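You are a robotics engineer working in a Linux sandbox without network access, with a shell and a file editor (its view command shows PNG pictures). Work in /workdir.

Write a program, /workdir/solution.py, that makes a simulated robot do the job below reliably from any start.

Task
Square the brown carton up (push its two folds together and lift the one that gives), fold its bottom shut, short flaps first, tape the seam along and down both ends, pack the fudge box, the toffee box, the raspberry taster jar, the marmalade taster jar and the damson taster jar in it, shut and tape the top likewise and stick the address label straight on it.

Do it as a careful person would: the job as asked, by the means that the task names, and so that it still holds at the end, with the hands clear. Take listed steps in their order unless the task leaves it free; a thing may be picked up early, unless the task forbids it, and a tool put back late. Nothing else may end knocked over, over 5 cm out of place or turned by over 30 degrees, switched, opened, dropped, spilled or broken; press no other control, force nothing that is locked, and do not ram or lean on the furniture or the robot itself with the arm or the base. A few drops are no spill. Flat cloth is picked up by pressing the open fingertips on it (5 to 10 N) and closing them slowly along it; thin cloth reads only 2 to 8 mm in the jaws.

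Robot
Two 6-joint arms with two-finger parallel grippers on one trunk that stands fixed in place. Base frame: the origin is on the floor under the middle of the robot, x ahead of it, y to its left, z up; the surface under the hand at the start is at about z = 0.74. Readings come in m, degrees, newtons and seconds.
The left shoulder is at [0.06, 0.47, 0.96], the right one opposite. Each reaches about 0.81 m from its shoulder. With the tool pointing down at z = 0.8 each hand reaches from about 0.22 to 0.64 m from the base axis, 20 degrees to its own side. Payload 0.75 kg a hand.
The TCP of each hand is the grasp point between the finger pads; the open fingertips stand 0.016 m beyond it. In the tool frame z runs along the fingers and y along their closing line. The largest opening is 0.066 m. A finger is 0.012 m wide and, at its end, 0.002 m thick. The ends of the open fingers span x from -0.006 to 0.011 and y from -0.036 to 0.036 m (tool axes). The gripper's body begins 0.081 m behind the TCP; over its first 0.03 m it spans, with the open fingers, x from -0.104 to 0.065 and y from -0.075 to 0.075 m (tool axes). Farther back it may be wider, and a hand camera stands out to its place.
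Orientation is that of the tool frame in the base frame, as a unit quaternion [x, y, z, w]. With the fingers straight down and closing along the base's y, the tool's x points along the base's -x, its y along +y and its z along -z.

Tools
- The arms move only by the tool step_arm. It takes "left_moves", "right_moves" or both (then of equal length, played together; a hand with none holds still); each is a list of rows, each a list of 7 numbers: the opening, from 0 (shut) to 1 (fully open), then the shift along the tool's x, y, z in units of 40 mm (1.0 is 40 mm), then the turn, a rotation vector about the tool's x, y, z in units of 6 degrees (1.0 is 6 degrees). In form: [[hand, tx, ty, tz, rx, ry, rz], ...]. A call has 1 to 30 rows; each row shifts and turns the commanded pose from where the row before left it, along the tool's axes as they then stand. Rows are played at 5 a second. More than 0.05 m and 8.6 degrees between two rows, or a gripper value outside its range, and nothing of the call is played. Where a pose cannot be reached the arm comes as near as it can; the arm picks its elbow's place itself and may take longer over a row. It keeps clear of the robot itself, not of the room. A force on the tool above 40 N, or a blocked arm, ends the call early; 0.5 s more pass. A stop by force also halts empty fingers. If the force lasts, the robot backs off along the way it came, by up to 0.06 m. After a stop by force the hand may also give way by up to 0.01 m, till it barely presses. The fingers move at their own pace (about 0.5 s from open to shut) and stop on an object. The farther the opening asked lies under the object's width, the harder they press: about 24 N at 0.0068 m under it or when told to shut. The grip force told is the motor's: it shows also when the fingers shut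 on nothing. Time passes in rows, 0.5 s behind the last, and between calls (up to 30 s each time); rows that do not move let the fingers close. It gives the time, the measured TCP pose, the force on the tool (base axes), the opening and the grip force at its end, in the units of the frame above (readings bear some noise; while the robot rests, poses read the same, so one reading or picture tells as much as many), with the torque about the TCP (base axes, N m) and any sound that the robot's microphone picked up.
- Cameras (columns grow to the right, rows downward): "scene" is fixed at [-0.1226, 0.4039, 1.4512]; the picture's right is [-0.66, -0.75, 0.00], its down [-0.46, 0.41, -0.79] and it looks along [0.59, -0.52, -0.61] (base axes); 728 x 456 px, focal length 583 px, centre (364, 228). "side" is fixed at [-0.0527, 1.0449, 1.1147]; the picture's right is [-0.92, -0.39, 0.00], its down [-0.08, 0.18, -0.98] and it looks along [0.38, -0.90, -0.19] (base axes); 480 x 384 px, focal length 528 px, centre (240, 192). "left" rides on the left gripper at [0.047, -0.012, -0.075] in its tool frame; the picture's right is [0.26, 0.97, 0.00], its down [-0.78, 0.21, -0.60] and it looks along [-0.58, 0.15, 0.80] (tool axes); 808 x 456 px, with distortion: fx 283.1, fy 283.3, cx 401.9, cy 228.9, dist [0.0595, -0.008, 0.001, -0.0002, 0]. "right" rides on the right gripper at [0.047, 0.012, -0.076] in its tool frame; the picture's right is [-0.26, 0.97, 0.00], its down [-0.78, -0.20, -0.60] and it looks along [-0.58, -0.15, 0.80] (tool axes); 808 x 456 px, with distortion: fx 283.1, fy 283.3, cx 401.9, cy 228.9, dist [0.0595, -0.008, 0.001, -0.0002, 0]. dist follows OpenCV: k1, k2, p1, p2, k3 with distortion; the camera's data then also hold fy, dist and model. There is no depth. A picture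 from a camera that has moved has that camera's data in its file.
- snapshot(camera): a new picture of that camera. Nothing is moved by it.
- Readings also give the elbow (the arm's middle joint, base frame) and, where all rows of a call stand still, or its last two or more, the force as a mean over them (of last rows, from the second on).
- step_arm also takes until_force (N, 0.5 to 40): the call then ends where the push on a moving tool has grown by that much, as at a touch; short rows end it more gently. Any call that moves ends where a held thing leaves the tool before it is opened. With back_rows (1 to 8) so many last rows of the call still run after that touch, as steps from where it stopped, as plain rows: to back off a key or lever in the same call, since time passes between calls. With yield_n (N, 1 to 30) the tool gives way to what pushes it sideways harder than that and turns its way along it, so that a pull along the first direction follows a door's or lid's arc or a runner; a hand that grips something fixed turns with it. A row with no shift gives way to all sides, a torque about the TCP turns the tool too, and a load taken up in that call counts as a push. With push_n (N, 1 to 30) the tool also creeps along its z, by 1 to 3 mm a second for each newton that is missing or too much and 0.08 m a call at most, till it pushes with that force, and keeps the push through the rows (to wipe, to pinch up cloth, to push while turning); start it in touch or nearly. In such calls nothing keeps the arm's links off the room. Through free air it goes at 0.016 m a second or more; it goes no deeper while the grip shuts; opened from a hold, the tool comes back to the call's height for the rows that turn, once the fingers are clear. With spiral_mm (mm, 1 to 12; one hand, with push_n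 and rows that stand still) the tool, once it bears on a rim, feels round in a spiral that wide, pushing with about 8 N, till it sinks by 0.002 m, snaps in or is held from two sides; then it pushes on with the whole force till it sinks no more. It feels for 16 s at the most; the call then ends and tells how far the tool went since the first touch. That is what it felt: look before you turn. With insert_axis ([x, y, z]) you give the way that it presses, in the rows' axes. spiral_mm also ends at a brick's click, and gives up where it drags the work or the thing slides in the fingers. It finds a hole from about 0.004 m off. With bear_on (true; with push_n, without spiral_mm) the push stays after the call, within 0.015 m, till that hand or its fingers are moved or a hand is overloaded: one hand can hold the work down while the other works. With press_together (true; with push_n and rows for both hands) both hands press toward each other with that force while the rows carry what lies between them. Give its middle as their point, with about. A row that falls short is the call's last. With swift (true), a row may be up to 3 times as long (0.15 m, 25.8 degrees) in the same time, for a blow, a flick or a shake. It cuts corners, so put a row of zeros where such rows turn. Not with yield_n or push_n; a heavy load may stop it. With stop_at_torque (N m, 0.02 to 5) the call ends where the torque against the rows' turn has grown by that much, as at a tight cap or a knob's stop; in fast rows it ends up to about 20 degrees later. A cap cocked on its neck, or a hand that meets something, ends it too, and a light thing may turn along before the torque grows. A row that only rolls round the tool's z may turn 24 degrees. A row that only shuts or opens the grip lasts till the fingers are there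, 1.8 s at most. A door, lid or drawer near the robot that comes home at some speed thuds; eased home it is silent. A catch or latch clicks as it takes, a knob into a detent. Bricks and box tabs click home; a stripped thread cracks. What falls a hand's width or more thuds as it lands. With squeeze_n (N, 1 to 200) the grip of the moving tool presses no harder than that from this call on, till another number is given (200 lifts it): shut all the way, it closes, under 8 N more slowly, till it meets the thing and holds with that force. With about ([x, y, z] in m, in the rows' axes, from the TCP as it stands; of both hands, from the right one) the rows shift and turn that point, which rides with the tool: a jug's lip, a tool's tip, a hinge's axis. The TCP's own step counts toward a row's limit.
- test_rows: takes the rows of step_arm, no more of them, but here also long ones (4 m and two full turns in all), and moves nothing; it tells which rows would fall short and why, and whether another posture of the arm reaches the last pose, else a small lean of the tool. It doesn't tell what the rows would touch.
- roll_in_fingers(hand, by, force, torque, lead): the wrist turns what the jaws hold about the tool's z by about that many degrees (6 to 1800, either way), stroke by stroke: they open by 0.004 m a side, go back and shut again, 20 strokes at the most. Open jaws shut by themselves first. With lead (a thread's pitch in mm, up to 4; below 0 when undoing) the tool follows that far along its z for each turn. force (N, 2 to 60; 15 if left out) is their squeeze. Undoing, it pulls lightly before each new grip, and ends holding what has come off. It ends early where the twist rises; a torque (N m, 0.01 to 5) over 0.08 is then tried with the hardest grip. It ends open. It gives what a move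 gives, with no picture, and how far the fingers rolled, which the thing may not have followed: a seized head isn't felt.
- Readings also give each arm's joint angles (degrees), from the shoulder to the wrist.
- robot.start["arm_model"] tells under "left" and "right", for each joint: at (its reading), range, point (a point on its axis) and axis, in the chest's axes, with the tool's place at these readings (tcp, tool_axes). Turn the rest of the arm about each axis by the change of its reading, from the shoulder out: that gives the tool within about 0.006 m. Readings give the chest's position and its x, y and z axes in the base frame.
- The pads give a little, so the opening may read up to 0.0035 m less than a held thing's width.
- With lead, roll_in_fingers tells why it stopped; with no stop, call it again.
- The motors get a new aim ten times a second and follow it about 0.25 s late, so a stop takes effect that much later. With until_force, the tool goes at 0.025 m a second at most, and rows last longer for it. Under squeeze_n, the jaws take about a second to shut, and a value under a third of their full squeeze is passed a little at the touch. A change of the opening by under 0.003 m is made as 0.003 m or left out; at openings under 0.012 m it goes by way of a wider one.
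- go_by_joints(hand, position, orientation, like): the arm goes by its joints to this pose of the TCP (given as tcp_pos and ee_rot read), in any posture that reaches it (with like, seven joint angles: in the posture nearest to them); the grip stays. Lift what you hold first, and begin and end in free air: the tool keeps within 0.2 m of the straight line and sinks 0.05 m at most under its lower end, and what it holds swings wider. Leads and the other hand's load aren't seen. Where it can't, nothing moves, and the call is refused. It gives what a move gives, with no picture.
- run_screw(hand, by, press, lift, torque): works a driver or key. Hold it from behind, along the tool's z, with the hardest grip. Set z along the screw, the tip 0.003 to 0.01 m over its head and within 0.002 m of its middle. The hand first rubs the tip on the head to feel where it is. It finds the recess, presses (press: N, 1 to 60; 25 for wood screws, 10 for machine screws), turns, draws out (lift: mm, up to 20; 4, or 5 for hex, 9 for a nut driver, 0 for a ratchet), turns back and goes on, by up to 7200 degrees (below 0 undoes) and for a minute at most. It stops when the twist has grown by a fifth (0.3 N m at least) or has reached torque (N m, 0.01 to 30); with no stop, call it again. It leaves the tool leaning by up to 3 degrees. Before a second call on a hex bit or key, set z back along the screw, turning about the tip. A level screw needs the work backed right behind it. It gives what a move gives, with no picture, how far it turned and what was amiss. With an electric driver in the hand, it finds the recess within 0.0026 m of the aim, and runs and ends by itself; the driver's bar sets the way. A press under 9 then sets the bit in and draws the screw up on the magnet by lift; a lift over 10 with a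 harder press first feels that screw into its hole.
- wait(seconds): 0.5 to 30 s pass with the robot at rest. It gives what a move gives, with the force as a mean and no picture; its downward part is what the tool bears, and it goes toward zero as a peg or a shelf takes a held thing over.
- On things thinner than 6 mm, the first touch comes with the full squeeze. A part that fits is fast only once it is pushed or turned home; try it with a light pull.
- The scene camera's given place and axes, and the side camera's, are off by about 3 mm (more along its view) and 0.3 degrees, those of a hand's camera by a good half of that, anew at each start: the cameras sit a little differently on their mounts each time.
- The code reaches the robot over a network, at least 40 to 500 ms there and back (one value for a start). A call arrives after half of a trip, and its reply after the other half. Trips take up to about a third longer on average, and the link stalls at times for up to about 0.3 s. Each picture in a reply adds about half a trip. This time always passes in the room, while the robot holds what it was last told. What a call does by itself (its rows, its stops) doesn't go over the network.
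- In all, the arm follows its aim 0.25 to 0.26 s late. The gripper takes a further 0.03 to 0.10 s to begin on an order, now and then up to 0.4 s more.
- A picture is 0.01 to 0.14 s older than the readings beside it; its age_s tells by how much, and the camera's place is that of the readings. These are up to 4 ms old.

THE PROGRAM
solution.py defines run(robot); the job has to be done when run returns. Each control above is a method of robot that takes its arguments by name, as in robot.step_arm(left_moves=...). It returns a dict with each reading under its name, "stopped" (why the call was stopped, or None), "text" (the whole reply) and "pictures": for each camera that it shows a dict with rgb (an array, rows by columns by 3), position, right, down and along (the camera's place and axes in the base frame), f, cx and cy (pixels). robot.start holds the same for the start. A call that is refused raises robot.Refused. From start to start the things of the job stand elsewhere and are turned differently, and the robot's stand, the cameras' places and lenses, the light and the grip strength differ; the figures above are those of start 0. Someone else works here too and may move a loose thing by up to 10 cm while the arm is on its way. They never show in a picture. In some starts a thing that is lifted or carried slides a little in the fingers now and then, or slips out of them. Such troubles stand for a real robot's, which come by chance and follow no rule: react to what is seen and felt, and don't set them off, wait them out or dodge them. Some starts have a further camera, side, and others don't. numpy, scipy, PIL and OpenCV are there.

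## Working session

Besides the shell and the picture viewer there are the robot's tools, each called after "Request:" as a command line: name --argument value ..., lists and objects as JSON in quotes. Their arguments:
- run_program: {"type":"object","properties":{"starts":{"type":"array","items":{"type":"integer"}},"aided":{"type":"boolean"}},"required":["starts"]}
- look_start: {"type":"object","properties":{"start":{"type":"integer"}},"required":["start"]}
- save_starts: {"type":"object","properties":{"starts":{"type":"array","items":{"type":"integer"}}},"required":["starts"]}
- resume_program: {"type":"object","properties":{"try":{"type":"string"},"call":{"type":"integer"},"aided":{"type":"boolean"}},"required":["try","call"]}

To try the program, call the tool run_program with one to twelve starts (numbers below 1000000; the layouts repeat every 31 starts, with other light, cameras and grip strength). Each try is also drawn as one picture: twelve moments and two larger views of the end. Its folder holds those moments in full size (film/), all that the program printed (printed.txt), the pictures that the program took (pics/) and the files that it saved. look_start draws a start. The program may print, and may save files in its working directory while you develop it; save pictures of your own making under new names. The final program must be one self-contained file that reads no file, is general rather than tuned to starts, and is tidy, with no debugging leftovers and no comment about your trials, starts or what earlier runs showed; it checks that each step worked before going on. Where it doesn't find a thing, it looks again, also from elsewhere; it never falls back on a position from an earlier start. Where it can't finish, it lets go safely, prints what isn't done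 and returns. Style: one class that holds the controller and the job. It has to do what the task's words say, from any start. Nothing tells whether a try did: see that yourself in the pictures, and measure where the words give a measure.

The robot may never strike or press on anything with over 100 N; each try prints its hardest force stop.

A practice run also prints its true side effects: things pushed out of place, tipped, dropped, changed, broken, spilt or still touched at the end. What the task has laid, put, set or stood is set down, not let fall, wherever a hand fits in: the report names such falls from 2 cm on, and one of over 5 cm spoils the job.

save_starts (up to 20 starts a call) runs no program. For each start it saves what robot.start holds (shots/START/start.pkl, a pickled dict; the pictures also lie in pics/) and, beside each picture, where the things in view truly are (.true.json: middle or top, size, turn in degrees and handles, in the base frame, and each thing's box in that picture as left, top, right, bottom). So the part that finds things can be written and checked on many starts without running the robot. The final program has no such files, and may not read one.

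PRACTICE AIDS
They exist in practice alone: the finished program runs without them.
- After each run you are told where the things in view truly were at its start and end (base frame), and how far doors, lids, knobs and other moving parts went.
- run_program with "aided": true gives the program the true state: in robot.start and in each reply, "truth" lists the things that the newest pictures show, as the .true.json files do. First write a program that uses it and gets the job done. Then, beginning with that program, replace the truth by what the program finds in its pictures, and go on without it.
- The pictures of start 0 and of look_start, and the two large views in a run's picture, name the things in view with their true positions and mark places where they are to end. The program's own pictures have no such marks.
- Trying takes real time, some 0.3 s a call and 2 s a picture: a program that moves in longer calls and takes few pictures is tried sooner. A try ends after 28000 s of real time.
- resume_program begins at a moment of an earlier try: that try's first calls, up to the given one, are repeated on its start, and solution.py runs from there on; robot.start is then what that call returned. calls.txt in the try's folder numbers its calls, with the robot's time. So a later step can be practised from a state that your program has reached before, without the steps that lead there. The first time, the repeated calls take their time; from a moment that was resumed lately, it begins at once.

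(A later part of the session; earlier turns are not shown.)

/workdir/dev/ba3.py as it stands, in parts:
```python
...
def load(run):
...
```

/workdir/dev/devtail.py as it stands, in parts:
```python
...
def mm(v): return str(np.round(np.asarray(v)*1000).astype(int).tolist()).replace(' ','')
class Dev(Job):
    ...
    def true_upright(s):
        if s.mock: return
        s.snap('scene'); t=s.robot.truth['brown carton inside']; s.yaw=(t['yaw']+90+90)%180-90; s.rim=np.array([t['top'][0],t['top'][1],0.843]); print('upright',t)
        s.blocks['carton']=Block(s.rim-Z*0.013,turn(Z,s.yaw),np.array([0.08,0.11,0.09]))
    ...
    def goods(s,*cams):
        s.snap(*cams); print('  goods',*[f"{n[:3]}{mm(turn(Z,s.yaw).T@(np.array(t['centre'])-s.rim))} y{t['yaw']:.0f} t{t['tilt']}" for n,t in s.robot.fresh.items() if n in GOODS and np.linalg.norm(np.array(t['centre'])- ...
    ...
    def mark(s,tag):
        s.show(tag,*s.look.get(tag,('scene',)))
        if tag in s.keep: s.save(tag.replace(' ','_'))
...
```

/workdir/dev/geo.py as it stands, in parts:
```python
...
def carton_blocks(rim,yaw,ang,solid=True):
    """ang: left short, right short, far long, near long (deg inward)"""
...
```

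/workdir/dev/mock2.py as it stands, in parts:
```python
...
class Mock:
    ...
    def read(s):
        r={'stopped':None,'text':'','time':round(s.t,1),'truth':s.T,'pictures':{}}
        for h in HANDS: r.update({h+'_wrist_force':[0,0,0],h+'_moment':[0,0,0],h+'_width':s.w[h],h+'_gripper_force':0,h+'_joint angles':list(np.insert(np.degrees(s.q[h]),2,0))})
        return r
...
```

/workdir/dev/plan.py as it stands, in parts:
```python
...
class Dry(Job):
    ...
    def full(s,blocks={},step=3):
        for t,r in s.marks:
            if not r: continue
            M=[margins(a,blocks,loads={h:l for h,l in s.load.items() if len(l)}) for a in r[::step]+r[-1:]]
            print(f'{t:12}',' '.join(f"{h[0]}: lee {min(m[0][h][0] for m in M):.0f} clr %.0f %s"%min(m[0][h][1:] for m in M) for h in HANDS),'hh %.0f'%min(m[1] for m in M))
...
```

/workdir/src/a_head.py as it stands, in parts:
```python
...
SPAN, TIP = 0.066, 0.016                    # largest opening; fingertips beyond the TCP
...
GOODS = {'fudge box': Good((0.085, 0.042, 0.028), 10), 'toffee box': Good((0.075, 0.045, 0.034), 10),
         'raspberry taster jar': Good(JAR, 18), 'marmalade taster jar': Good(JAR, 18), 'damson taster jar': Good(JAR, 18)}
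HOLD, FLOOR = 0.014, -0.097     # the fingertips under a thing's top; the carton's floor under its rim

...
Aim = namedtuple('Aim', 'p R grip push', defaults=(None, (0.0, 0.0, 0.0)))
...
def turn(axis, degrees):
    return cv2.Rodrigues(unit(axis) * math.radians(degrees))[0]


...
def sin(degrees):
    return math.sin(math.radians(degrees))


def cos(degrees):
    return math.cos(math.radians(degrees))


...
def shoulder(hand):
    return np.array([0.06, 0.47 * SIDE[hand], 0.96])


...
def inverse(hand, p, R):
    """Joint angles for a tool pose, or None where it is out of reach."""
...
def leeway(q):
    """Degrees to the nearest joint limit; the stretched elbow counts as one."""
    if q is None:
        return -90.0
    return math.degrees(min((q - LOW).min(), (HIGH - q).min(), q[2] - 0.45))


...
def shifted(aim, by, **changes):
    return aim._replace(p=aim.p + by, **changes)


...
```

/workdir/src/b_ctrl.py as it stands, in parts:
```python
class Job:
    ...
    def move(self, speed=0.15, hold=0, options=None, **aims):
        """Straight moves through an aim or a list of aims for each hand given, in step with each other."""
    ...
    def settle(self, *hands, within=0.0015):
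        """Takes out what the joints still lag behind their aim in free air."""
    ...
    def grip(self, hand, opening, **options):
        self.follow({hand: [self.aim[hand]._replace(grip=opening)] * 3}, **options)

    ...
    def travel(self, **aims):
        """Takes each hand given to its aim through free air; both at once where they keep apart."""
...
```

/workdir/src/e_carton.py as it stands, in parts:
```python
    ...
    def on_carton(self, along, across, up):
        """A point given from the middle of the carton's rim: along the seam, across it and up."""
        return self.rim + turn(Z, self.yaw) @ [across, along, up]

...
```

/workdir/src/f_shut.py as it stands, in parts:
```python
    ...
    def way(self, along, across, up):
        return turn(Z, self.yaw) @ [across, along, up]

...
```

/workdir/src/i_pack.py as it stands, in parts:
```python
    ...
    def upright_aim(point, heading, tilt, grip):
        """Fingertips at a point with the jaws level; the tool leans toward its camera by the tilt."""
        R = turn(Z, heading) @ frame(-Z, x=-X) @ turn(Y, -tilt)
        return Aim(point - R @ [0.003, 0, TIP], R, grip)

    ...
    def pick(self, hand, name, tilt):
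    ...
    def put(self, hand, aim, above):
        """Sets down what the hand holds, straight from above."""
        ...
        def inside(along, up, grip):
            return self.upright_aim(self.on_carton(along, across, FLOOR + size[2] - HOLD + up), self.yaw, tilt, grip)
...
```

```bash
cd /workdir; cat src/h_turn.py src/i_pack.py dev/devtail.py dev/b.sh; cat /tmp/x.py; cat dev/mock2.py dev/plan.py dev/geo.py
```

```text
    # ---------------------------------------------------------------- turning over and packing

    def square_on(self):
        """Turns the standing carton on the spot until its short walls face the hands."""
        wall, steep = self.rim - Z * 0.06, (56, 50)
        self.travel(**self.clamp_aims(wall + Z * 0.03, self.yaw, 0, steep, 0.04))
        self.move(0.08, **self.clamp_aims(wall, self.yaw, 0, steep, 0.012))
        self.sweep(0.08, [self.clamp_aims(wall, yaw, 0, steep, force=3) for yaw in (self.yaw, *np.linspace(self.yaw, 0, 6))], hold=1)
        self.sweep(0.08, [self.clamp_aims(wall, 0, 0, steep), self.clamp_aims(wall + Z * 0.02, 0, 0, steep, 0.04)])
        self.yaw = 0.0
        self.mark('square on')

    def turn_over(self):
        """Clamps the taped carton by its short walls, rolls it in the air and sets it down for packing."""
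        wall, yaw, high = self.rim - Z * 0.068, self.yaw, 0.905
        aloft, down = np.r_[PACKING, high], np.r_[PACKING, TABLE + 0.071]
        self.travel(**self.clamp_aims(wall + Z * 0.02, yaw, 180, (-8, -8), 0.04))
        self.move(0.08, **self.clamp_aims(wall, yaw, 180, (-8, -8), 0.012))
        self.settle(*HANDS)
        self.sweep(0.04, [self.clamp_aims(wall, yaw, 180, (-8, -8), force=force) for force in (0, 11)], hold=1)
        self.mark('clamped')
        self.sweep(0.08, [self.clamp_aims(wall + Z * 0.03, yaw, 180, (-4, -4), force=11), self.clamp_aims(aloft, 0, 180, force=11)])
        self.mark('aloft')
        self.sweep(0.08, [self.clamp_aims(aloft, 0, pitch, force=11) for pitch in (135, 90, 45, 0)])
        self.mark('rolled')
        self.move(0.08, **self.clamp_aims(down + Z * 0.015, 0, 0, (6, 6), force=11))
        self.settle(*HANDS)
        self.move(0.03, hold=1, **self.clamp_aims(down, 0, 0, (8, 8), force=11))
        self.mark('down')
        self.sweep(0.05, [self.clamp_aims(down, 0, 0, (8, 8)), self.clamp_aims(down + Z * 0.02, 0, 0, (15, 15), 0.035)])
        self.rim, self.yaw = np.r_[PACKING, TABLE + 0.002 + DEPTH], 0.0
        self.mark('upright')

    def astride(self, angle, inner, force=0.0):
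        """A hand astride each long flap; the pad of its inner finger bends it out, or that of the outer one in."""
        aims = {}
        for h, flap, R in (('left', 'far', self.tool(*self.P4)), ('right', 'near', self.tool(*self.P5))):
            out = turn(Z, self.yaw) @ FLAPS[flap][0]
            on_edge = angle > 0 if inner else angle < 0
            point, normal = self.on_flap(flap, angle, FLAP if on_edge else 0.06)
            point = point - normal * BOARD * inner + R[:, 2] * (FLAP - 0.06) * on_edge
            side = np.sign(R[:, 1] @ out) * (-1 if inner else 1)
            aims[h] = Aim(point - R @ [0.003, side * 0.6 * SPAN / 2, TIP], R, 0.6, normal * force * (1 if inner else -1))
        return aims

    P4, P5 = (-5, 36, -90), (0, -33, 90)

    def flare(self):
        """Folds both long flaps out of the hands' way."""
        self.travel(**{h: shifted(a, Z * 0.05) for h, a in self.astride(13, True).items()})
        self.move(0.08, **self.astride(13, True))
        self.settle(*HANDS)
        self.mark('astride')
        self.sweep(0.05, [self.astride(0, True), *[self.astride(a, True, 5) for a in np.linspace(-15, -45, 3)]])
        self.mark('half')
        self.sweep(0.05, [self.astride(a, True, 5) for a in np.linspace(-60, -85, 3)], hold=3)
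        self.mark('out')
        self.sweep(0.08, [self.astride(-65, True), self.astride(-35, True)])
        self.move(**{h: shifted(self.aim[h], Z * 0.05) for h in HANDS})
        self.mark('flared')

    def unflare(self):
        self.travel(**{h: shifted(a, Z * 0.05) for h, a in self.astride(-62, False).items()})
        self.move(0.08, **{h: shifted(a, (a.p - self.rim) * [0.08, 0.08, 0]) for h, a in self.astride(-50, False).items()})
        self.mark('outside')
        self.sweep(0.05, [self.astride(-45, False), *[self.astride(a, False, 4) for a in np.linspace(-30, 24, 5)]], hold=2)
        self.mark('in')
        self.sweep(0.08, [self.astride(15, False), self.astride(-12, False)])
        self.move(**{h: shifted(self.aim[h], Z * 0.05) for h in HANDS})
        self.mark('unflared')

    @staticmethod
    def upright_aim(point, heading, tilt, grip):
        """Fingertips at a point with the jaws level; the tool leans toward its camera by the tilt."""
        R = turn(Z, heading) @ frame(-Z, x=-X) @ turn(Y, -tilt)
        return Aim(point - R @ [0.003, 0, TIP], R, grip)

    def ease(self, hand, aim, ignore=()):
        """How comfortably a hand takes an aim and leaves it upward; below zero it cannot."""
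        qs = [inverse(hand, aim.p + Z * up, aim.R) for up in (0, 0.04, 0.08)]
        if min(map(leeway, qs)) < 2:
            return -1.0
        room = min(self.clearance(hand, q, aim.grip, ('table', *ignore)) for q in qs)
        return min(min(map(leeway, qs)) / 20, (room - 0.002) / 0.015, 1.0)

    def grasp_aim(self, hand, name, tilts):
        thing, size = self.blocks[name], GOODS[name].size
        yaw = math.degrees(math.atan2(thing.R[1, 0], thing.R[0, 0]))
        headings = range(-180, 180, 15) if size[0] == size[1] else (yaw, yaw + 180)
        point = np.r_[thing.centre[:2], TABLE + size[2] - HOLD]
        options = [(self.upright_aim(point, heading, tilt, 1.0), tilt) for tilt in tilts for heading in headings]
        now = self.aim[hand].R
        return max(((self.ease(hand, aim, [name]) - 0.01 * np.linalg.norm(log(now.T @ aim.R)), aim, tilt)
                    for aim, tilt in options), key=lambda option: option[0])

    def pick(self, hand, name, tilt):
        _, aim, _ = self.grasp_aim(hand, name, [tilt])
        self.travel(**{hand: shifted(aim, Z * 0.07)})
        self.locate(name, hand)
        _, aim, _ = self.grasp_aim(hand, name, [tilt])
        self.move(0.1, **{hand: [shifted(aim, Z * 0.06), shifted(aim, Z * 0.025)]})
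        self.settle(hand, within=0.003)
        self.move(0.06, **{hand: aim})
        self.settle(hand, within=0.002)
        self.follow({hand: [aim._replace(grip=0.0)] * 6}, squeeze_n=GOODS[name].squeeze)
        thing = self.blocks.pop(name)
        self.load[hand] = (shell(*np.outer(thing.half, [-1, 1])) @ thing.R.T + thing.centre - aim.p) @ aim.R
        self.move(0.1, **{hand: shifted(self.aim[hand], Z * 0.07)})
        self.mark('picked')

    def put(self, hand, aim, above):
        """Sets down what the hand holds, straight from above."""
        aim = aim._replace(grip=0.0)
        self.travel(**{hand: shifted(aim, Z * above)})
        self.settle(hand, within=0.003)
        self.move(0.08, **{hand: shifted(aim, Z * 0.012)})
        self.settle(hand, within=0.002)
        self.move(0.04, hold=1, **{hand: aim})
        self.mark('set')
        self.grip(hand, 0.88, squeeze_n=200)
        self.load[hand] = np.empty((0, 3))

    def pack(self, name, hand, along, across, tilt):
        self.pick(hand, name, tilt)
        size = GOODS[name].size

        def inside(along, up, grip):
            return self.upright_aim(self.on_carton(along, across, FLOOR + size[2] - HOLD + up), self.yaw, tilt, grip)
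        self.put(hand, inside(along, 0, 0.0), 0.18)
        if size[0] != size[1]:      # a box is pushed on to the end, where the hand does not fit
            side = np.sign(along)
            behind = along - side * (size[1] / 2 + 0.011)
            self.move(0.08, **{hand: [inside(along, 0.028, 0.88), inside(behind, 0.028, 0.0)]}, hold=1)
            self.move(0.06, **{hand: [inside(behind, 0.003, 0.0), *[inside(behind + (side * 0.017 - behind) * t, 0.003, 0.9 * t)
                                                               for t in np.linspace(0.1, 1, 8)]]}, hold=1)
        self.move(0.12, **{hand: [shifted(self.aim[hand], Z * 0.04), inside(along / 2, 0.17, None)]})
        self.mark('packed')

# ------------------------------------------------------------------ dev harness
import pickle, os, sys
sys.path.insert(0,'/workdir/dev')
np.set_printoptions(suppress=True,precision=4,linewidth=200)
class Count:
    def __init__(s,robot): s.lenient=0; s.log=[]; s.sounds=''; s.r=robot; s.n=0; s.start=robot.start; s.Refused=robot.Refused; s.truth={t['name']:t for t in robot.start.get('truth',[])}
    def __getattr__(s,name):
        f=getattr(s.r,name)
        def g(**kw):
            s.n+=1; r=f(**kw)
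            if name=='snapshot': s.truth.update({t['name']:t for t in r.get('truth',[])}); s.fresh={t['name']:t for t in r.get('truth',[])}
            elif name=='step_arm':
                if hasattr(s,'job'): s.log.append({h:(s.job.command[h].copy(),r[h+'_joint angles'],r[h+'_wrist_force'],r[h+'_moment']) for h in HANDS})
                s.sounds+=r['text'].partition('heard:')[2].partition('\n')[0]
                ex=[l for l in r['text'].split('\n') if l and not l.startswith(('time','left_','right_','chest','left joints','right joints','heard: rip','heard: snap'))]
                ex=[l for l in ex if not l.startswith('stops so far')]
                if ex: print('   !',s.n,r['time'],' '.join(ex)[:200])
                if (r['stopped'] or 'commanded pose is now' in r['text']) and not s.lenient: raise SystemExit('stopped')
            return r
        return g
def mm(v): return str(np.round(np.asarray(v)*1000).astype(int).tolist()).replace(' ','')
class Dev(Job):
    def __init__(s,robot,start=None,ck=None):
        super().__init__(Count(robot)); s.mock=type(robot).__name__=='Mock'; s.jlog=[]; s.robot.job=s
        if start is not None:
            from cal0 import CAL
            for h in HANDS: s.offset[h]=np.radians(CAL[start][h][0]); s.aim[h]=Aim(*s.pose(h),1.0)
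        if ck:
            d=pickle.load(open(f'/workdir/runs/{ck}.ck','rb')); s.robot.n=d.pop('calls'); s.robot.truth=d.pop('truth')
            for k,v in d.items(): setattr(s,k,s.thaw(v))
            if s.mock: robot.set(s.command,s.aim); s.reading=robot.read()
    def freeze(s,v):
        if isinstance(v,tuple) and hasattr(v,'_fields'): return ('@',type(v).__name__,[s.freeze(x) for x in v])
        if isinstance(v,dict): return {k:s.freeze(x) for k,x in v.items()}
        if isinstance(v,list): return [s.freeze(x) for x in v]
        return v
    def thaw(s,v):
        if isinstance(v,tuple) and len(v)==3 and isinstance(v[0],str) and v[0]=='@': return globals()[v[1]](*[s.thaw(x) for x in v[2]])
        if isinstance(v,dict): return {k:s.thaw(x) for k,x in v.items()}
        if isinstance(v,list): return [s.thaw(x) for x in v]
        return v
    def save(s,name):
        if s.mock: return
        d={k:s.freeze(v) for k,v in s.__dict__.items() if k not in('robot','mock','jlog')}; d['calls']=s.robot.n; d['truth']=s.robot.truth
        pickle.dump(d,open(name+'.ck','wb')); print('CK',name,'call',s.robot.n,'t',s.reading['time'])
    def snap(s,*cams):
        for c in cams: s.robot.snapshot(camera=c)
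    def show(s,tag,*cams,hands=HANDS):
        o=str(tag)
        for h in hands: o+=f" {h[0]}{mm(s.point(h,s.contact[h]))} b{mm(s.behind(h))} F{mm(np.array(s.reading[h+'_wrist_force'])/1000)}"+(f" w{s.width(h)*1000:.1f}" if 0.002<s.width(h)<0.064 else '')
        T={}
        for c in cams: s.snap(c); T.update(s.robot.fresh)
        if T:
            o+=' |'
            for n,t in sorted(T.items()):
                if 'now' in t and 'carton' in n and abs(t['now'])>0.25 and 'back wall' not in n: o+=f" {'w' if 'wall' in n else ''.join(w[0] for w in n.split()[2:4])}={t['now']:.{int(abs(t['now'])<10 or 'wall' in n)}f}"
            for n in ('brown carton','red tape gun')[:1+getattr(s,'showgun',0)]:
                c=T.get(n)
                if c: o+=f" {n.split()[-1][0]}{mm(c['centre'])} y{c['yaw']:.0f} t{c['tilt']}"
        print(o); s.jlog.append({h:(s.command[h],s.joints(h),s.offset[h],s.lag[h],s.aim[h].push,s.reading[h+'_wrist_force'],s.reading[h+'_moment']) for h in HANDS})
        if not s.mock: pickle.dump(s.robot.log,open('jlog.pkl','wb'))
        return s.robot.truth
    def true_carton(s,look=True):
        if look and not s.mock: s.snap('scene')
        t=s.robot.truth['brown carton inside']; yaw=(t['yaw']+90+90)%180-90
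        s.rim=np.array([t['top'][0],t['top'][1],t['top'][2]+0.006]); s.yaw=yaw
        s.blocks['carton']=Block(s.rim-Z*DEPTH/2,turn(Z,yaw),np.array([0.08,0.11,0.127])); print('carton',mm(s.rim),yaw)

    def true_upright(s):
        if s.mock: return
        s.snap('scene'); t=s.robot.truth['brown carton inside']; s.yaw=(t['yaw']+90+90)%180-90; s.rim=np.array([t['top'][0],t['top'][1],0.843]); print('upright',t)
        s.blocks['carton']=Block(s.rim-Z*0.013,turn(Z,s.yaw),np.array([0.08,0.11,0.09]))
    def locate(s,name,hand=None):
        if hand and not s.mock: s.snap(hand)
        t=s.robot.truth[name]; s.blocks[name]=Block(np.array(t['centre']),turn(Z,t['yaw']),np.array(GOODS[name].size)/2)
    def goods(s,*cams):
        s.snap(*cams); print('  goods',*[f"{n[:3]}{mm(turn(Z,s.yaw).T@(np.array(t['centre'])-s.rim))} y{t['yaw']:.0f} t{t['tilt']}" for n,t in s.robot.fresh.items() if n in GOODS and np.linalg.norm(np.array(t['centre'])-s.rim)<0.15])
    look={}
    def mark(s,tag):
        s.show(tag,*s.look.get(tag,('scene',)))
        if tag in s.keep: s.save(tag.replace(' ','_'))
    keep=()
    def note(s,place):
        if place[1]<0: s.gun_report(f'{place[0]*1000:.0f},{place[1]*1000:.0f}')
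        else: print(f'{place[0]*1000:.0f} e{mm(turn(Z,s.yaw).T@s.behind("right"))} w{s.width("right")*1000:.1f}{s.heard().upper()}',end='; ')
    def gun_state(s,tag='',look='right'):
        if s.mock: return
        if look: s.snap(look)
        t=s.robot.fresh.get('red tape gun')
        if not t: return print(tag,'gun not seen')
        p,R=s.pose('right'); G=R@s.gun_axes; c=np.array(t['centre']); v=G.T@(np.array(t['handles'][0])-c)
        print(f"{tag} GUN pivot {math.degrees(math.atan2(v[2],-v[0])):.0f} twist {math.degrees(math.atan2(-v[1],-v[0]))-10:.0f} centre {mm(G.T@(c-p)+HANDLE)} w{s.width('right')*1000:.1f} t{s.reading['time']}")
    def gun_true(s,cam='scene'):
        from scipy.optimize import least_squares
        s.snap(cam); t=s.robot.fresh.get('red tape gun'); p,R=s.pose('right'); G0=R@s.gun_axes
        if s.mock or not t: return s.point('right',s.contact['right']),G0
        c=np.array(t['centre']); hv=np.array(t['handles'][0])-c
        def res(w):
            G=G0@exp(w); return np.r_[(G@[-0.0937,-0.0165,0]-hv)/0.0005,((math.degrees(math.atan2(G[1,0],G[0,0]))-t['yaw']+180)%360-180)/0.4*math.hypot(G[0,0],G[1,0]),(math.degrees(math.acos(G[2,2]))-t['tilt'])/0.4,w*3]
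        G=G0@exp(least_squares(res,np.zeros(3)).x); return c+G@ROLLER,G
    def force(s,h,at):
        q=s.joints(h); _,_,pts,ax=linkage(h,q+s.offset[h]); Jv=np.cross(ax,at-pts); tau=(s.command[h]-q-s.trim[h])*STIFFNESS; w=1/(PLAY*STIFFNESS+0.03)
        return np.linalg.lstsq(Jv*w[:,None],tau*w,rcond=None)[0]
    def gun_report(s,tag,cam='scene'):
        snd=s.heard().upper(); r,G=s.gun_true(cam); Q=turn(Z,s.yaw); A=Q.T@G
        print(f"{tag} roller{mm(Q.T@(r-s.rim))} lean {math.degrees(math.atan2(A[1,0],-A[2,0])):.0f} axis{np.round(np.degrees(A[1:,2])).astype(int)} F{np.round(Q.T@s.force('right',r),1)} e{mm(Q.T@s.behind('right'))} w{s.width('right')*1000:.1f}{snd}")
        return r,G
    def seat(s,r):
        p,R=s.pose('right'); s.contact['right']=R.T@(r-p)
#!/bin/sh
# dev build: src + harness + stdin, then a dry run
cd /workdir; cat src/*.py dev/devtail.py > solution.py; cat >> solution.py; python3 dev/mock2.py $1 2>&1 | tail -16
def run(robot):
    j=Dev(robot,ck='052_start0/flared'); j.blocks['carton']=Block(j.rim-Z*0.013,np.eye(3),np.array([0.135,0.11,0.09])); j.look={'picked':(),'set':(),'packed':(),'outside':()}
    j.blocks['gun']=Block(np.array([0.434,-0.45,0.769]),turn(Z,10),np.array([0.153,0.063,0.029]))
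    j.robot.truth.update({'fudge box':dict(centre=[0.609,-0.219,0.754],yaw=-16),'toffee box':dict(centre=[0.613,-0.3,0.757],yaw=19),'raspberry taster jar':dict(centre=[0.366,0.44,0.761],yaw=0),'marmalade taster jar':dict(centre=[0.438,0.443,0.761],yaw=0),'damson taster jar':dict(centre=[0.298,0.44,0.761],yaw=0)})
    for n in GOODS: j.locate(n)
    j.move(left=shifted(j.aim['left'],Z*0.05+Y*0.1),right=shifted(j.aim['right'],Z*0.05)); j.travel(left=j.upright_aim(np.array([0.35,0.35,0.95]),0,0,1.0))
    for n,h,*slot in (('fudge box','right',-0.017,0.012,10),('toffee box','right',0.017,0.014,10),('raspberry taster jar','left',0.017,0.042,20),('marmalade taster jar','left',0.017,-0.042,-8),('damson taster jar','left',-0.014,0.0,5)):
        if n.startswith('rasp'): j.travel(right=j.upright_aim(np.array([0.35,-0.3,0.95]),0,0,1.0))
        print('DBG',n,j.grasp_aim(h,n,slot[2:])[0]); j.pack(n,h,*slot); j.goods(h)
    j.mark('full'); j.save('full'); j.P4,j.P5=(1,41,-90),(1,-41,90); j.unflare(); j.robot.wait(seconds=10); j.mark('later'); j.save('unflared')
"""kinematic dry run of solution.py"""
import sys,os,pickle,runpy,glob,json,io,contextlib; sys.path.insert(0,'/workdir/dev')
import numpy as np
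G=runpy.run_path('/workdir/solution.py'); fw,inv,exp,HANDS=G['forward'],G['inverse'],G['exp'],G['HANDS']
class Mock:
    mock=True
    class Refused(Exception): pass
    def __init__(s,i):
        s.start=pickle.load(open(f'/workdir/shots/{i}/start.pkl','rb')); s.t=0; s.n=0
        s.T=[t for f in glob.glob(f'/workdir/shots/{i}/pics/*.true.json') for t in json.load(open(f))['things']]; s.start['truth']=s.T
        s.q={h:np.radians(np.delete(s.start[h+'_joint angles'],2)) for h in HANDS}; s.w={h:0.0659 for h in HANDS}
    def set(s,q,aim): s.q=dict(q); s.T=[]
    def read(s):
        r={'stopped':None,'text':'','time':round(s.t,1),'truth':s.T,'pictures':{}}
        for h in HANDS: r.update({h+'_wrist_force':[0,0,0],h+'_moment':[0,0,0],h+'_width':s.w[h],h+'_gripper_force':0,h+'_joint angles':list(np.insert(np.degrees(s.q[h]),2,0))})
        return r
    def step_arm(s,**kw):
        s.n+=1
        for h in HANDS:
            rows=kw.get(h+'_moves') or []; assert len(rows)<=30
            for row in rows:
                p,R=fw(h,s.q[h]); t=np.array(row[1:4])*0.04; w=np.radians(row[4:7])*6
                assert np.linalg.norm(t)<=0.05 and np.degrees(np.linalg.norm(w))<=8.6 and 0<=row[0]<=1,('row too long',row)
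                q=inv(h,p+R@t,R@exp(w))
                if G['leeway'](q)<-2: print('MOCK: limit',h,'call',s.n,None if q is None else np.degrees(q).round())
                elif np.abs(q-s.q[h]).max()>0.5: print('MOCK: jump',h,'call',s.n,np.degrees(q).round())
                if q is not None: s.q[h]=q
                s.w[h]=row[0]*0.0659
        s.t+=0.7+0.2*max(len(kw.get(h+'_moves') or []) for h in HANDS); return s.read()
    def wait(s,seconds): return s.read()
    def snapshot(s,camera): return {'pictures':{camera:s.start['pictures'].get(camera)},'truth':s.T,'text':'','stopped':None}
buf=io.StringIO(); os.chdir('/tmp'); m=Mock(int(sys.argv[1]) if len(sys.argv)>1 else 0)
try:
    with contextlib.redirect_stdout(buf): G['run'](m)
    print('mock ok',round(m.t),'s')
finally:
    print('\n'.join([l for l in buf.getvalue().split('\n') if l.startswith(('WARN','MOCK','DBG'))][:14]))
"""dry planner: records aims, gives leeway / clearances per mark"""
exec(open('/workdir/dev/geo.py').read())
class Dry(Job):
    def __init__(s,rim,yaw):
        s.rim=np.array(rim,float); s.yaw=yaw; s.contact={h:Z*TIP for h in HANDS}; s.load={h:np.empty((0,3)) for h in HANDS}; s.blocks={}
        s.aim={h:Aim(np.array([0.3,0.35*SIDE[h],1.02]),frame(-Z,x=-X),1.0) for h in HANDS}; s.rec=[]; s.marks=[]
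    def pose(s,h): return s.aim[h][:2]
    def width(s,h): return 0.02
    def follow(s,paths,**o):
        n=max(map(len,paths.values()))
        for k in range(n):
            for h,p in paths.items(): a=p[min(k,len(p)-1)]; s.aim[h]=a._replace(grip=s.aim[h].grip if a.grip is None else a.grip)
            s.rec.append(dict(s.aim))
    def travel(s,**aims): s.follow({h:[a] for h,a in aims.items()})
    def settle(s,*h,**k): pass
    def mark(s,tag): s.marks.append((tag,s.rec)); s.rec=[]
    def lee(s): return {t:[round(min(leeway(inverse(h,*a[h][:2])) for a in r[::2]+r[-1:])) for h in HANDS] for t,r in s.marks if r}
    def full(s,blocks={},step=3):
        for t,r in s.marks:
            if not r: continue
            M=[margins(a,blocks,loads={h:l for h,l in s.load.items() if len(l)}) for a in r[::step]+r[-1:]]
            print(f'{t:12}',' '.join(f"{h[0]}: lee {min(m[0][h][0] for m in M):.0f} clr %.0f %s"%min(m[0][h][1:] for m in M) for h in HANDS),'hh %.0f'%min(m[1] for m in M))
Dry.behind=lambda s,h: np.zeros(3)
Dry.solve=lambda s,h,a: (lambda q: np.zeros(6)+0.5 if q is None else q)(inverse(h,a.p,a.R))
"""offline margins: exec src, carton model"""
import glob,numpy as np
from scipy.spatial import cKDTree
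exec(''.join(open(f).read() for f in sorted(glob.glob('/workdir/src/*.py'))))
np.set_printoptions(suppress=True,precision=3,linewidth=200)
def fine(opening,pitch=0.009):
    half=opening*SPAN/2
    parts=[shell((-0.038,0.022),(-0.075,0.075),(-0.104,-0.080),pitch),shell((0.022,0.066),(-0.026,0.026),(-0.100,-0.077),pitch),
           shell((-0.104,-0.060),(-0.022,0.022),(-0.135,-0.088),pitch),shell((-0.06,-0.03),(-0.02,0.02),(-0.135,-0.1),pitch),shell((-0.033,0.033),(-0.033,0.033),(-0.225,-0.100),0.014)]
    for z in np.linspace(TIP,-0.076,14):
        low,high,thick=(np.interp(-z,[-TIP,0.02,0.045],v) for v in ([-0.004,-0.018,-0.028],[0.010,0.021,0.028],[0.002,0.020,0.027]))
        toe=(TIP-z)*0.087
        parts.append([[x,s*(half+y),z] for x,y in ((low,toe),(high,toe),((low+high)/2,toe),(low,thick),(high,thick),((low+high)/2,thick)) for s in (1,-1)])
    return np.vstack(parts)
FINE={k:fine(k/4) for k in range(5)}
def carton_blocks(rim,yaw,ang,solid=True):
    """ang: left short, right short, far long, near long (deg inward)"""
    Q=turn(Z,yaw); B={}
    if solid: B['body']=Block(np.r_[rim[:2],(rim[2]+TABLE)/2],Q,np.array([0.0785,0.1085,(rim[2]-TABLE)/2]))
    for n,o,h,w,a,dz in zip(('ls','rs','far','near'),(Y,-Y,X,-X),(0.105,0.105,0.075,0.075),(0.072,0.072,0.102,0.102),ang,(-0.004,-0.004,0,0)):
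        o=Q@o; al=Z*cos(a)-o*sin(a); nr=o*cos(a)+Z*sin(a)
        B[n]=Block(rim+o*h+Z*dz+al*FLAP/2+nr*BOARD/2,frame(al,x=nr),np.array([BOARD/2,w+0.0,FLAP/2]))
        if not solid: B[n+'w']=Block(np.r_[(rim+o*(h+BOARD/2))[:2],(rim[2]+TABLE)/2+dz/2],frame(Z,x=o),np.array([BOARD/2,w+0.003,(rim[2]+dz-TABLE)/2]))
    return B
ROOM={'table':Block(np.array([0.5,0,TABLE-0.5]),np.eye(3),np.array([1,1.5,0.5])),'stand':Block(np.array([-0.22,0,0.33]),np.eye(3),np.array([0.4,0.6,0.5]))}
def cloud(h,a,load=None):
    S=FINE[round((a.grip or 0)*4)]
    if load is not None: S=np.vstack([S,load])
    P=a.p+S@a.R.T; q=inverse(h,a.p,a.R); r=np.zeros(len(P)); d=TIP-S[:,2]
    if load is not None: d[-len(load):]=1
    if q is not None:
        J=linkage(h,q)[2]; t=np.linspace(0,1,12)[:,None]; A=np.vstack([J[2]+(J[3]-J[2])*t,J[2]+(J[1]-J[2])*t]); P=np.vstack([P,A]); r=np.r_[r,np.full(24,0.033)]; d=np.r_[d,np.ones(24)]
    return P,r,d,q
def margins(aims,blocks,skip=0.03,loads={}):
    """leeway deg, clearance mm (parts further than skip from the tips) with name, hand-hand mm"""
    C={h:cloud(h,a,loads.get(h)) for h,a in aims.items()}; out={}
    for h,(P,r,d,q) in C.items():
        m=d>skip; g={n:(gap(P[m],b)-r[m]).min() for n,b in {**blocks,**ROOM}.items()}; n=min(g,key=g.get)
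        out[h]=(leeway(q),g[n]*1000,n)
    hh=99
    if len(C)==2:
        (P,r,_,_),(P2,r2,_,_)=C.values(); dd,ii=cKDTree(P2).query(P,distance_upper_bound=0.1); ok=np.isfinite(dd)
        if ok.any(): hh=min(99,(dd[ok]-r[ok]-r2[ii[ok]]).min()*1000)
    return out,hh
def report(tag,aims,blocks,**k):
    o,hh=margins(aims,blocks,**k); print(tag,' '.join(f"{h[0]}: lee {v[0]:.0f} clr {v[1]:.0f} {v[2]}" for h,v in o.items()),f'hh {hh:.0f}')
def job(rim,yaw):
    j=Job.__new__(Job); j.rim=np.array(rim,float); j.yaw=yaw; return j
def search(f,x0,sig,n=400,seed=0):
    g=np.random.default_rng(seed); x=np.array(x0,float); b=f(x); s=1.0
    for i in range(n):
        y=x+g.normal(0,1,len(x))*np.array(sig)*s*(g.random(len(x))<0.6); v=f(y)
        if v>b: x,b=y,v; s=min(1.5,s*1.3)
        else: s=max(0.12,s*0.97)
    return b,x
```

```bash
cd /workdir; python3 - <<'E'
s=open('src/i_pack.py').read()
s=s.replace('''    def ease(self''','''    @staticmethod
    def reachable(hand, aim):
        """The aim, leant toward the hand's shoulder as far as the reach needs."""
        axis = np.cross(Z, aim.p - shoulder(hand))
        aims = (aim._replace(R=turn(axis, -tilt) @ aim.R) for tilt in range(0, 40, 2))
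        return next((a for a in aims if leeway(inverse(hand, a.p, a.R)) >= 4), aim)

    def above(self, hand, aim, *heights):
        return {hand: [self.reachable(hand, shifted(aim, Z * up)) for up in heights]}

    def ease(self''')
s=s.replace('''        self.travel(**{hand: shifted(aim, Z * above)})
        self.settle(hand, within=0.003)
        self.move(0.08, **{hand: shifted(aim, Z * 0.012)})''','''        self.travel(**{hand: self.reachable(hand, shifted(aim, Z * above))})
        self.settle(hand, within=0.003)
        self.move(0.08, **self.above(hand, aim, *np.linspace(above, 0.012, 5)[1:]))''')
s=s.replace('''        self.move(0.12, **{hand: [shifted(self.aim[hand], Z * 0.04), inside(along / 2, 0.17, None)]})''','''        self.move(0.12, **{hand: shifted(self.aim[hand], Z * 0.04)})
        self.move(**self.above(hand, inside(along / 2, 0, None), 0.09, 0.13, 0.17))''')
open('src/i_pack.py','w').write(s)
E
cat /tmp/x.py | dev/b.sh 0
```

```text
mock ok 228 s
DBG fudge box 0.24683017017344672
DBG toffee box 0.7209792028581923
DBG raspberry taster jar 0.5369057012741593
DBG marmalade taster jar 0.9951130780944158
DBG damson taster jar 0.9815755786681194
```

Request:
resume_program --try "052_start0" --call 266 --aided true

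```text
start 0: the program crashed; ended at 569 s after 40 calls; force stops 1, the hardest at 40 N; side effects: toffee box is still touched; jam carton left top is still touched; fudge box does not stay where it was left; picture: runs/055_start0/film.png
truly, at the start (base frame, m): brown carton middle [0.42, -0.065, 0.742], turned -90.0 degrees; fudge box middle [0.609, -0.219, 0.754], turned -16.0 degrees; brown carton inside top [0.375, -0.065, 0.818], turned -90.0 degrees; toffee box middle [0.613, -0.3, 0.757], turned 19.0 degrees; raspberry taster jar middle [0.332, 0.106, 0.761], turned 81.0 degrees; marmalade taster jar middle [0.483, 0.091, 0.761], turned -70.0 degrees; damson taster jar middle [0.345, 0.172, 0.761], turned -23.0 degrees; address label middle [0.63, 0.07, 0.815], turned -90.0 degrees; brown carton back bottom flap middle [0.331, -0.215, 0.751], turned to 0.0 degrees (shut 90.0, open 0.0); brown carton back wall middle [0.42, -0.215, 0.751], turned to 178.0 degrees (shut 90.0, open 0.0); brown carton left bottom flap middle [0.335, -0.035, 0.748], turned to 0.0 degrees (shut 90.0, open 0.0); brown carton back top flap middle [0.509, -0.215, 0.751], turned to 0.0 degrees (shut 90.0, open 0.0); brown carton front bottom flap middle [0.331, -0.065, 0.742], turned to 0.0 degrees (shut 90.0, open 0.0); brown carton left wall middle [0.42, -0.035, 0.748], turned to 2.0 degrees (shut 90.0, open 0.0); brown carton front top flap middle [0.509, -0.065, 0.742], turned to 0.0 degrees (shut 90.0, open 0.0); brown carton left top flap middle [0.505, -0.035, 0.748], turned to 0.0 degrees (shut 90.0, open 0.0)
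truly, at the end (base frame, m): brown carton middle [0.451, -0.01, 0.794], turned -89.0 degrees; fudge box middle [0.389, -0.07, 0.764], turned 6.0 degrees; brown carton inside top [0.374, -0.013, 0.75], turned -89.0 degrees; toffee box middle [0.389, 0.045, 0.824], turned -1.0 degrees; raspberry taster jar middle [0.366, 0.44, 0.761], turned 137.0 degrees; marmalade taster jar middle [0.438, 0.443, 0.761], turned -34.0 degrees; damson taster jar middle [0.298, 0.44, 0.761], turned 16.0 degrees; address label middle [0.63, 0.07, 0.815], turned -90.0 degrees; brown carton left wall middle [0.372, 0.092, 0.792], turned to 87.8 degrees (shut 90.0, open 0.0); brown carton left top flap middle [0.371, 0.1, 0.877], turned to -9.2 degrees (shut 90.0, open 0.0); brown carton left bottom flap middle [0.374, 0.053, 0.746], turned to 89.8 degrees (shut 90.0, open 0.0); brown carton front top flap middle [0.48, -0.008, 0.87], turned to -49.9 degrees (shut 90.0, open 0.0); brown carton front bottom flap middle [0.413, -0.012, 0.744], turned to 90.2 degrees (shut 90.0, open 0.0); brown carton back wall middle [0.297, -0.019, 0.794], turned to 92.2 degrees (shut 90.0, open 0.0); brown carton back bottom flap middle [0.335, -0.019, 0.744], turned to 90.2 degrees (shut 90.0, open 0.0); brown carton back top flap middle [0.269, -0.018, 0.871], turned to -46.5 degrees (shut 90.0, open 0.0)
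truly, parts that move: brown carton back bottom flap turns from 90 (shut) to 0 (open) degrees: 0 at the start, 0 to 90.2 on the way, 90.2 at the end; brown carton back wall turns from 90 (shut) to 0 (open) degrees: 178 at the start, 92.2 to 178 on the way, 92.2 at the end; brown carton left bottom flap turns from 90 (shut) to 0 (open) degrees: 0 at the start, 0 to 89.9 on the way, 89.8 at the end; brown carton back top flap turns from 90 (shut) to 0 (open) degrees: 0 at the start, -46.5 to 0 on the way, -46.5 at the end; brown carton front bottom flap turns from 90 (shut) to 0 (open) degrees: 0 at the start, 0 to 90.2 on the way, 90.2 at the end; brown carton left wall turns from 90 (shut) to 0 (open) degrees: 2 at the start, 2 to 87.8 on the way, 87.8 at the end; brown carton front top flap turns from 90 (shut) to 0 (open) degrees: 0 at the start, -50 to 0 on the way, -49.9 at the end; brown carton left top flap turns from 90 (shut) to 0 (open) degrees: 0 at the start, -10.1 to 0 on the way, -9.2 at the end
DBG fudge box 0.24683017017344672
picked l[350,351,949] b[3,-1,1] F[5,-1,-1] r[612,-220,817] b[0,0,8] F[5,3,-8] w40.7
set l[350,352,949] b[3,-2,1] F[2,0,-2] r[389,-14,762] b[-1,1,-2] F[0,1,3] w40.7
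packed l[350,352,950] b[3,-2,0] F[1,-1,-1] r[389,-4,928] b[-1,-1,3] F[1,2,-6] w59.2
  goods fud[16,-74,-82] y6 t0
DBG toffee box 0.7209792028581923
picked l[350,352,950] b[3,-2,0] F[1,0,0] r[616,-300,827] b[0,1,3] F[4,2,-7] w44.0
   ! 306 569.3 stopped in row 2 (right hand): the force on the tool passed its limit at 40 N (the readings are from after the stop); the commanded pose is now the measured one
stopped
```

View /workdir/runs/055_start0/film.png

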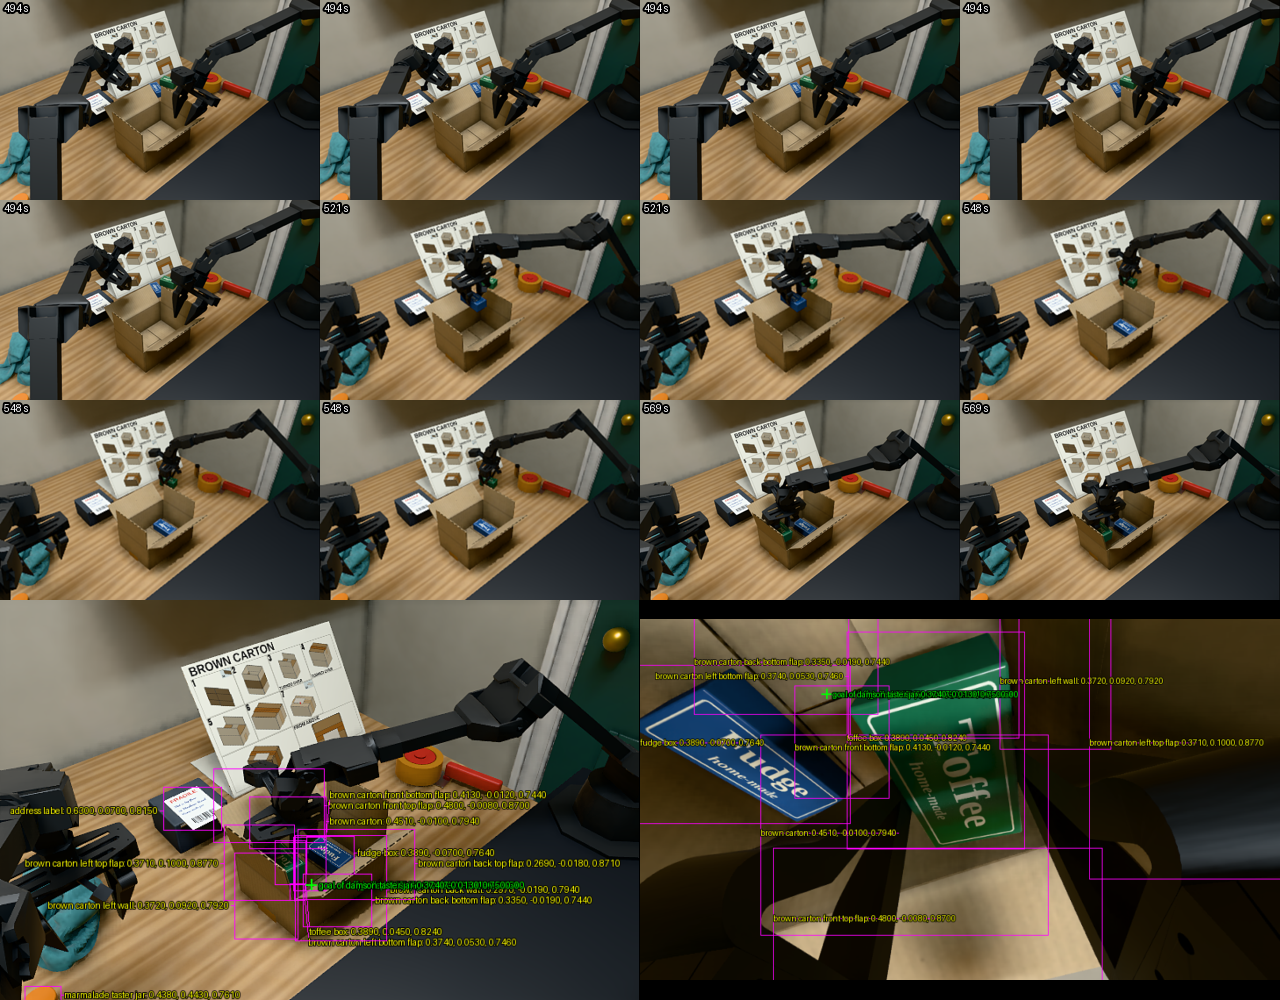

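```bash
cd /workdir; tail -22 runs/055_start0/calls.txt | cut -c1-200; ls runs/055_start0/pics runs/055_start0/film; cat dev/mont.py dev/crop.py
```

```text
285 531.4 s step_arm
286 534.5 s step_arm
287 535.6 s step_arm
288 537.6 s step_arm
289 537.8 s snapshot
290 542.4 s step_arm
291 542.6 s snapshot
292 543.9 s step_arm
293 545.0 s step_arm
294 546.1 s step_arm
295 547.4 s step_arm
296 548.5 s step_arm
297 549.6 s step_arm
298 550.7 s step_arm
299 553.7 s step_arm
300 555.2 s step_arm
301 561.8 s step_arm
302 562.9 s step_arm
303 564.0 s step_arm
304 565.0 s step_arm
305 568.1 s step_arm
306 569.3 s step_arm
runs/055_start0/film:
00_494s.png
01_494s.png
02_494s.png
03_494s.png
04_494s.png
05_521s.png
06_521s.png
07_548s.png
08_548s.png
09_548s.png
10_569s.png
11_569s.png

runs/055_start0/pics:
320_scene.json
320_scene.png
324_right.json
324_right.png
344_right.json
344_right.png
346_right.json
346_right.png
import sys,glob
from PIL import Image, ImageDraw
# usage: mont.py out cols width files...   (hand pictures are turned upright)
out,cols,w=sys.argv[1],int(sys.argv[2]),int(sys.argv[3]); fs=sys.argv[4:]
ims=[]
for f in fs:
    a=Image.open(f).convert('RGB')
    if f.endswith('_left.png') or f.endswith('_right.png'): a=a.rotate(180)
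    a=a.resize((w,round(a.height*w/a.width)),Image.LANCZOS)
    ImageDraw.Draw(a).text((4,4),'/'.join(f.split('/')[-3:]),fill='yellow'); ims.append(a)
h=max(a.height for a in ims); rows=-(-len(ims)//cols)
W=Image.new('RGB',(cols*w,rows*h))
for j,a in enumerate(ims): W.paste(a,((j%cols)*w,(j//cols)*h))
W.save(out)
import sys,glob,os
from PIL import Image, ImageDraw
# crop.py cam x0 y0 x1 y1 cols width [first last]: crops of the newest run's pictures of one camera
r=sorted(glob.glob('/workdir/runs/*/'))[-1] if 'RUN' not in os.environ else '/workdir/runs/'+os.environ['RUN']+'/'
cam=sys.argv[1]; box=tuple(map(int,sys.argv[2:6])); cols,w=int(sys.argv[6]),int(sys.argv[7])
fs=[f for f in sorted(glob.glob(r+f'pics/*_{cam}.png')) if '000_' not in f.split('/')[-1][:4]]
if len(sys.argv)>8: fs=fs[int(sys.argv[8]):int(sys.argv[9]) or None]
h=round(w*(box[3]-box[1])/(box[2]-box[0])); W=Image.new('RGB',(cols*w,h*-(-len(fs)//cols)))
for j,f in enumerate(fs):
    a=Image.open(f).convert('RGB'); a=a.rotate(180) if cam in('left','right') else a
    a=a.crop(box).resize((w,h),Image.BICUBIC).point(lambda v:255*(v/255)**0.8); ImageDraw.Draw(a).text((3,3),f.split('/')[-1],fill='yellow'); W.paste(a,(j%cols*w,j//cols*h))
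W.save('/workdir/pics/a.png'); print(r,len(fs),open(r+'calls.txt').read().split('\n')[-2])
```

```bash
cd /workdir; python3 - <<'E'
s=open('src/i_pack.py').read()
i=s.index('    def put(self')
s=s[:i]+'''    def put(self, hand, aim, approach):
        """Sets down what the hand holds, by way of the aims given, and goes back the same way."""
        self.travel(**{hand: approach[0]})
        self.settle(hand, within=0.003)
        self.move(0.08, **{hand: [*approach[1:], shifted(aim, Z * 0.012)]})
        self.settle(hand, within=0.002)
        self.move(0.04, hold=1, **{hand: aim})
        self.mark('set')
        opening = min(1.0, self.width(hand) / SPAN + 0.17)
        self.grip(hand, opening, squeeze_n=200)
        self.load[hand] = np.empty((0, 3))
        self.move(0.1, **{hand: [a._replace(grip=opening) for a in (shifted(aim, -aim.R[:, 2] * 0.02), *approach[::-1])]})

    def pack(self, name, hand, along, across, tilt, lean):
        """The hand goes in midway between the short flaps; it leans to bring a box to the end."""
        self.pick(hand, name, tilt)
        _, width, height = GOODS[name].size
        middle = self.upright_aim(self.on_carton(0, across, -0.035), self.yaw, tilt, 0.0)
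        R = turn(self.way(0, 1, 0), lean) @ middle.R
        tips = self.on_carton(along, across, FLOOR + (height - HOLD) * cos(lean) + width / 2 * abs(sin(lean)))
        self.put(hand, Aim(tips - R @ [0.003, 0, TIP], R, 0.0), self.above(hand, middle, 0.14, 0.09, 0.04, 0)[hand])
        self.mark('packed')
'''
open('src/i_pack.py','w').write(s)
s=open('src/a_head.py').read()
s=s.replace('0.014, -0.097','0.014, -0.094')
open('src/a_head.py','w').write(s)
s=open('/tmp/x.py').read()
s=s.replace("(('fudge box','right',-0.017,0.012,10),('toffee box','right',0.017,0.014,10),('raspberry taster jar','left',0.017,0.042,20),('marmalade taster jar','left',0.017,-0.042,-8),('damson taster jar','left',-0.014,0.0,5))",
"(('fudge box','right',-0.063,0.012,10,-25),('toffee box','right',0.064,0.014,10,25),('raspberry taster jar','left',-0.017,0.042,20,0),('marmalade taster jar','left',-0.017,-0.042,-8,0),('damson taster jar','left',0.014,0.0,5,0))").replace('slot[2:]','slot[2:3]').replace("j.goods(h)","j.goods(h); j.true_upright()")
open('/tmp/x.py','w').write(s)
s=open('dev/devtail.py').read()
s=s.replace("print('upright',t)","print('upright',mm(s.rim),s.yaw)").replace("np.array([0.08,0.11,0.09]))","np.array([0.135,0.11,0.09]))")
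open('dev/devtail.py','w').write(s)
E
cat /tmp/x.py | dev/b.sh 0
cat > /tmp/p.py <<'E'
exec(open('/workdir/dev/plan.py').read())
for n,h,*slot in (('fudge box','right',-0.063,0.012,10,-25),('toffee box','right',0.064,0.014,10,25),('raspberry taster jar','left',-0.017,0.042,20,0),('marmalade taster jar','left',-0.017,-0.042,-8,0),('damson taster jar','left',0.014,0.0,5,0)):
    d=Dry([0.37,0,0.843],0); d.pick=lambda *a:None; d.width=lambda h:0.044
    d.aim[h]=d.aim[h]._replace(grip=0.65)
    d.pack(n,h,*slot)
    d.marks=[(t,[{k:a._replace(grip=max(a.grip,0.65)) for k,a in r.items()} for r in R]) for t,R in d.marks]
    print(n); d.full(carton_blocks(d.rim,0,(0,0,-47,-47),False),step=1)
E
python3 /tmp/p.py
```

```text
mock ok 221 s
DBG fudge box 0.24683017017344672
DBG toffee box 0.7209792028581923
DBG raspberry taster jar 0.5369057012741593
DBG marmalade taster jar 0.9951130780944158
DBG damson taster jar 0.9815755786681194
fudge box
set          l: lee 42 clr 97 stand r: lee 6 clr 4 far hh 99
packed       l: lee 42 clr 97 stand r: lee 6 clr 4 far hh 99
toffee box
set          l: lee 42 clr 97 stand r: lee 14 clr 7 far hh 99
packed       l: lee 42 clr 97 stand r: lee 14 clr 7 far hh 99
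raspberry taster jar
set          l: lee 11 clr 13 rs r: lee 42 clr 97 stand hh 99
packed       l: lee 11 clr 13 rs r: lee 42 clr 97 stand hh 99
marmalade taster jar
set          l: lee 9 clr 13 rs r: lee 42 clr 97 stand hh 99
packed       l: lee 9 clr 13 rs r: lee 42 clr 97 stand hh 99
damson taster jar
set          l: lee 11 clr 16 ls r: lee 42 clr 97 stand hh 99
packed       l: lee 11 clr 16 ls r: lee 42 clr 97 stand hh 99
```

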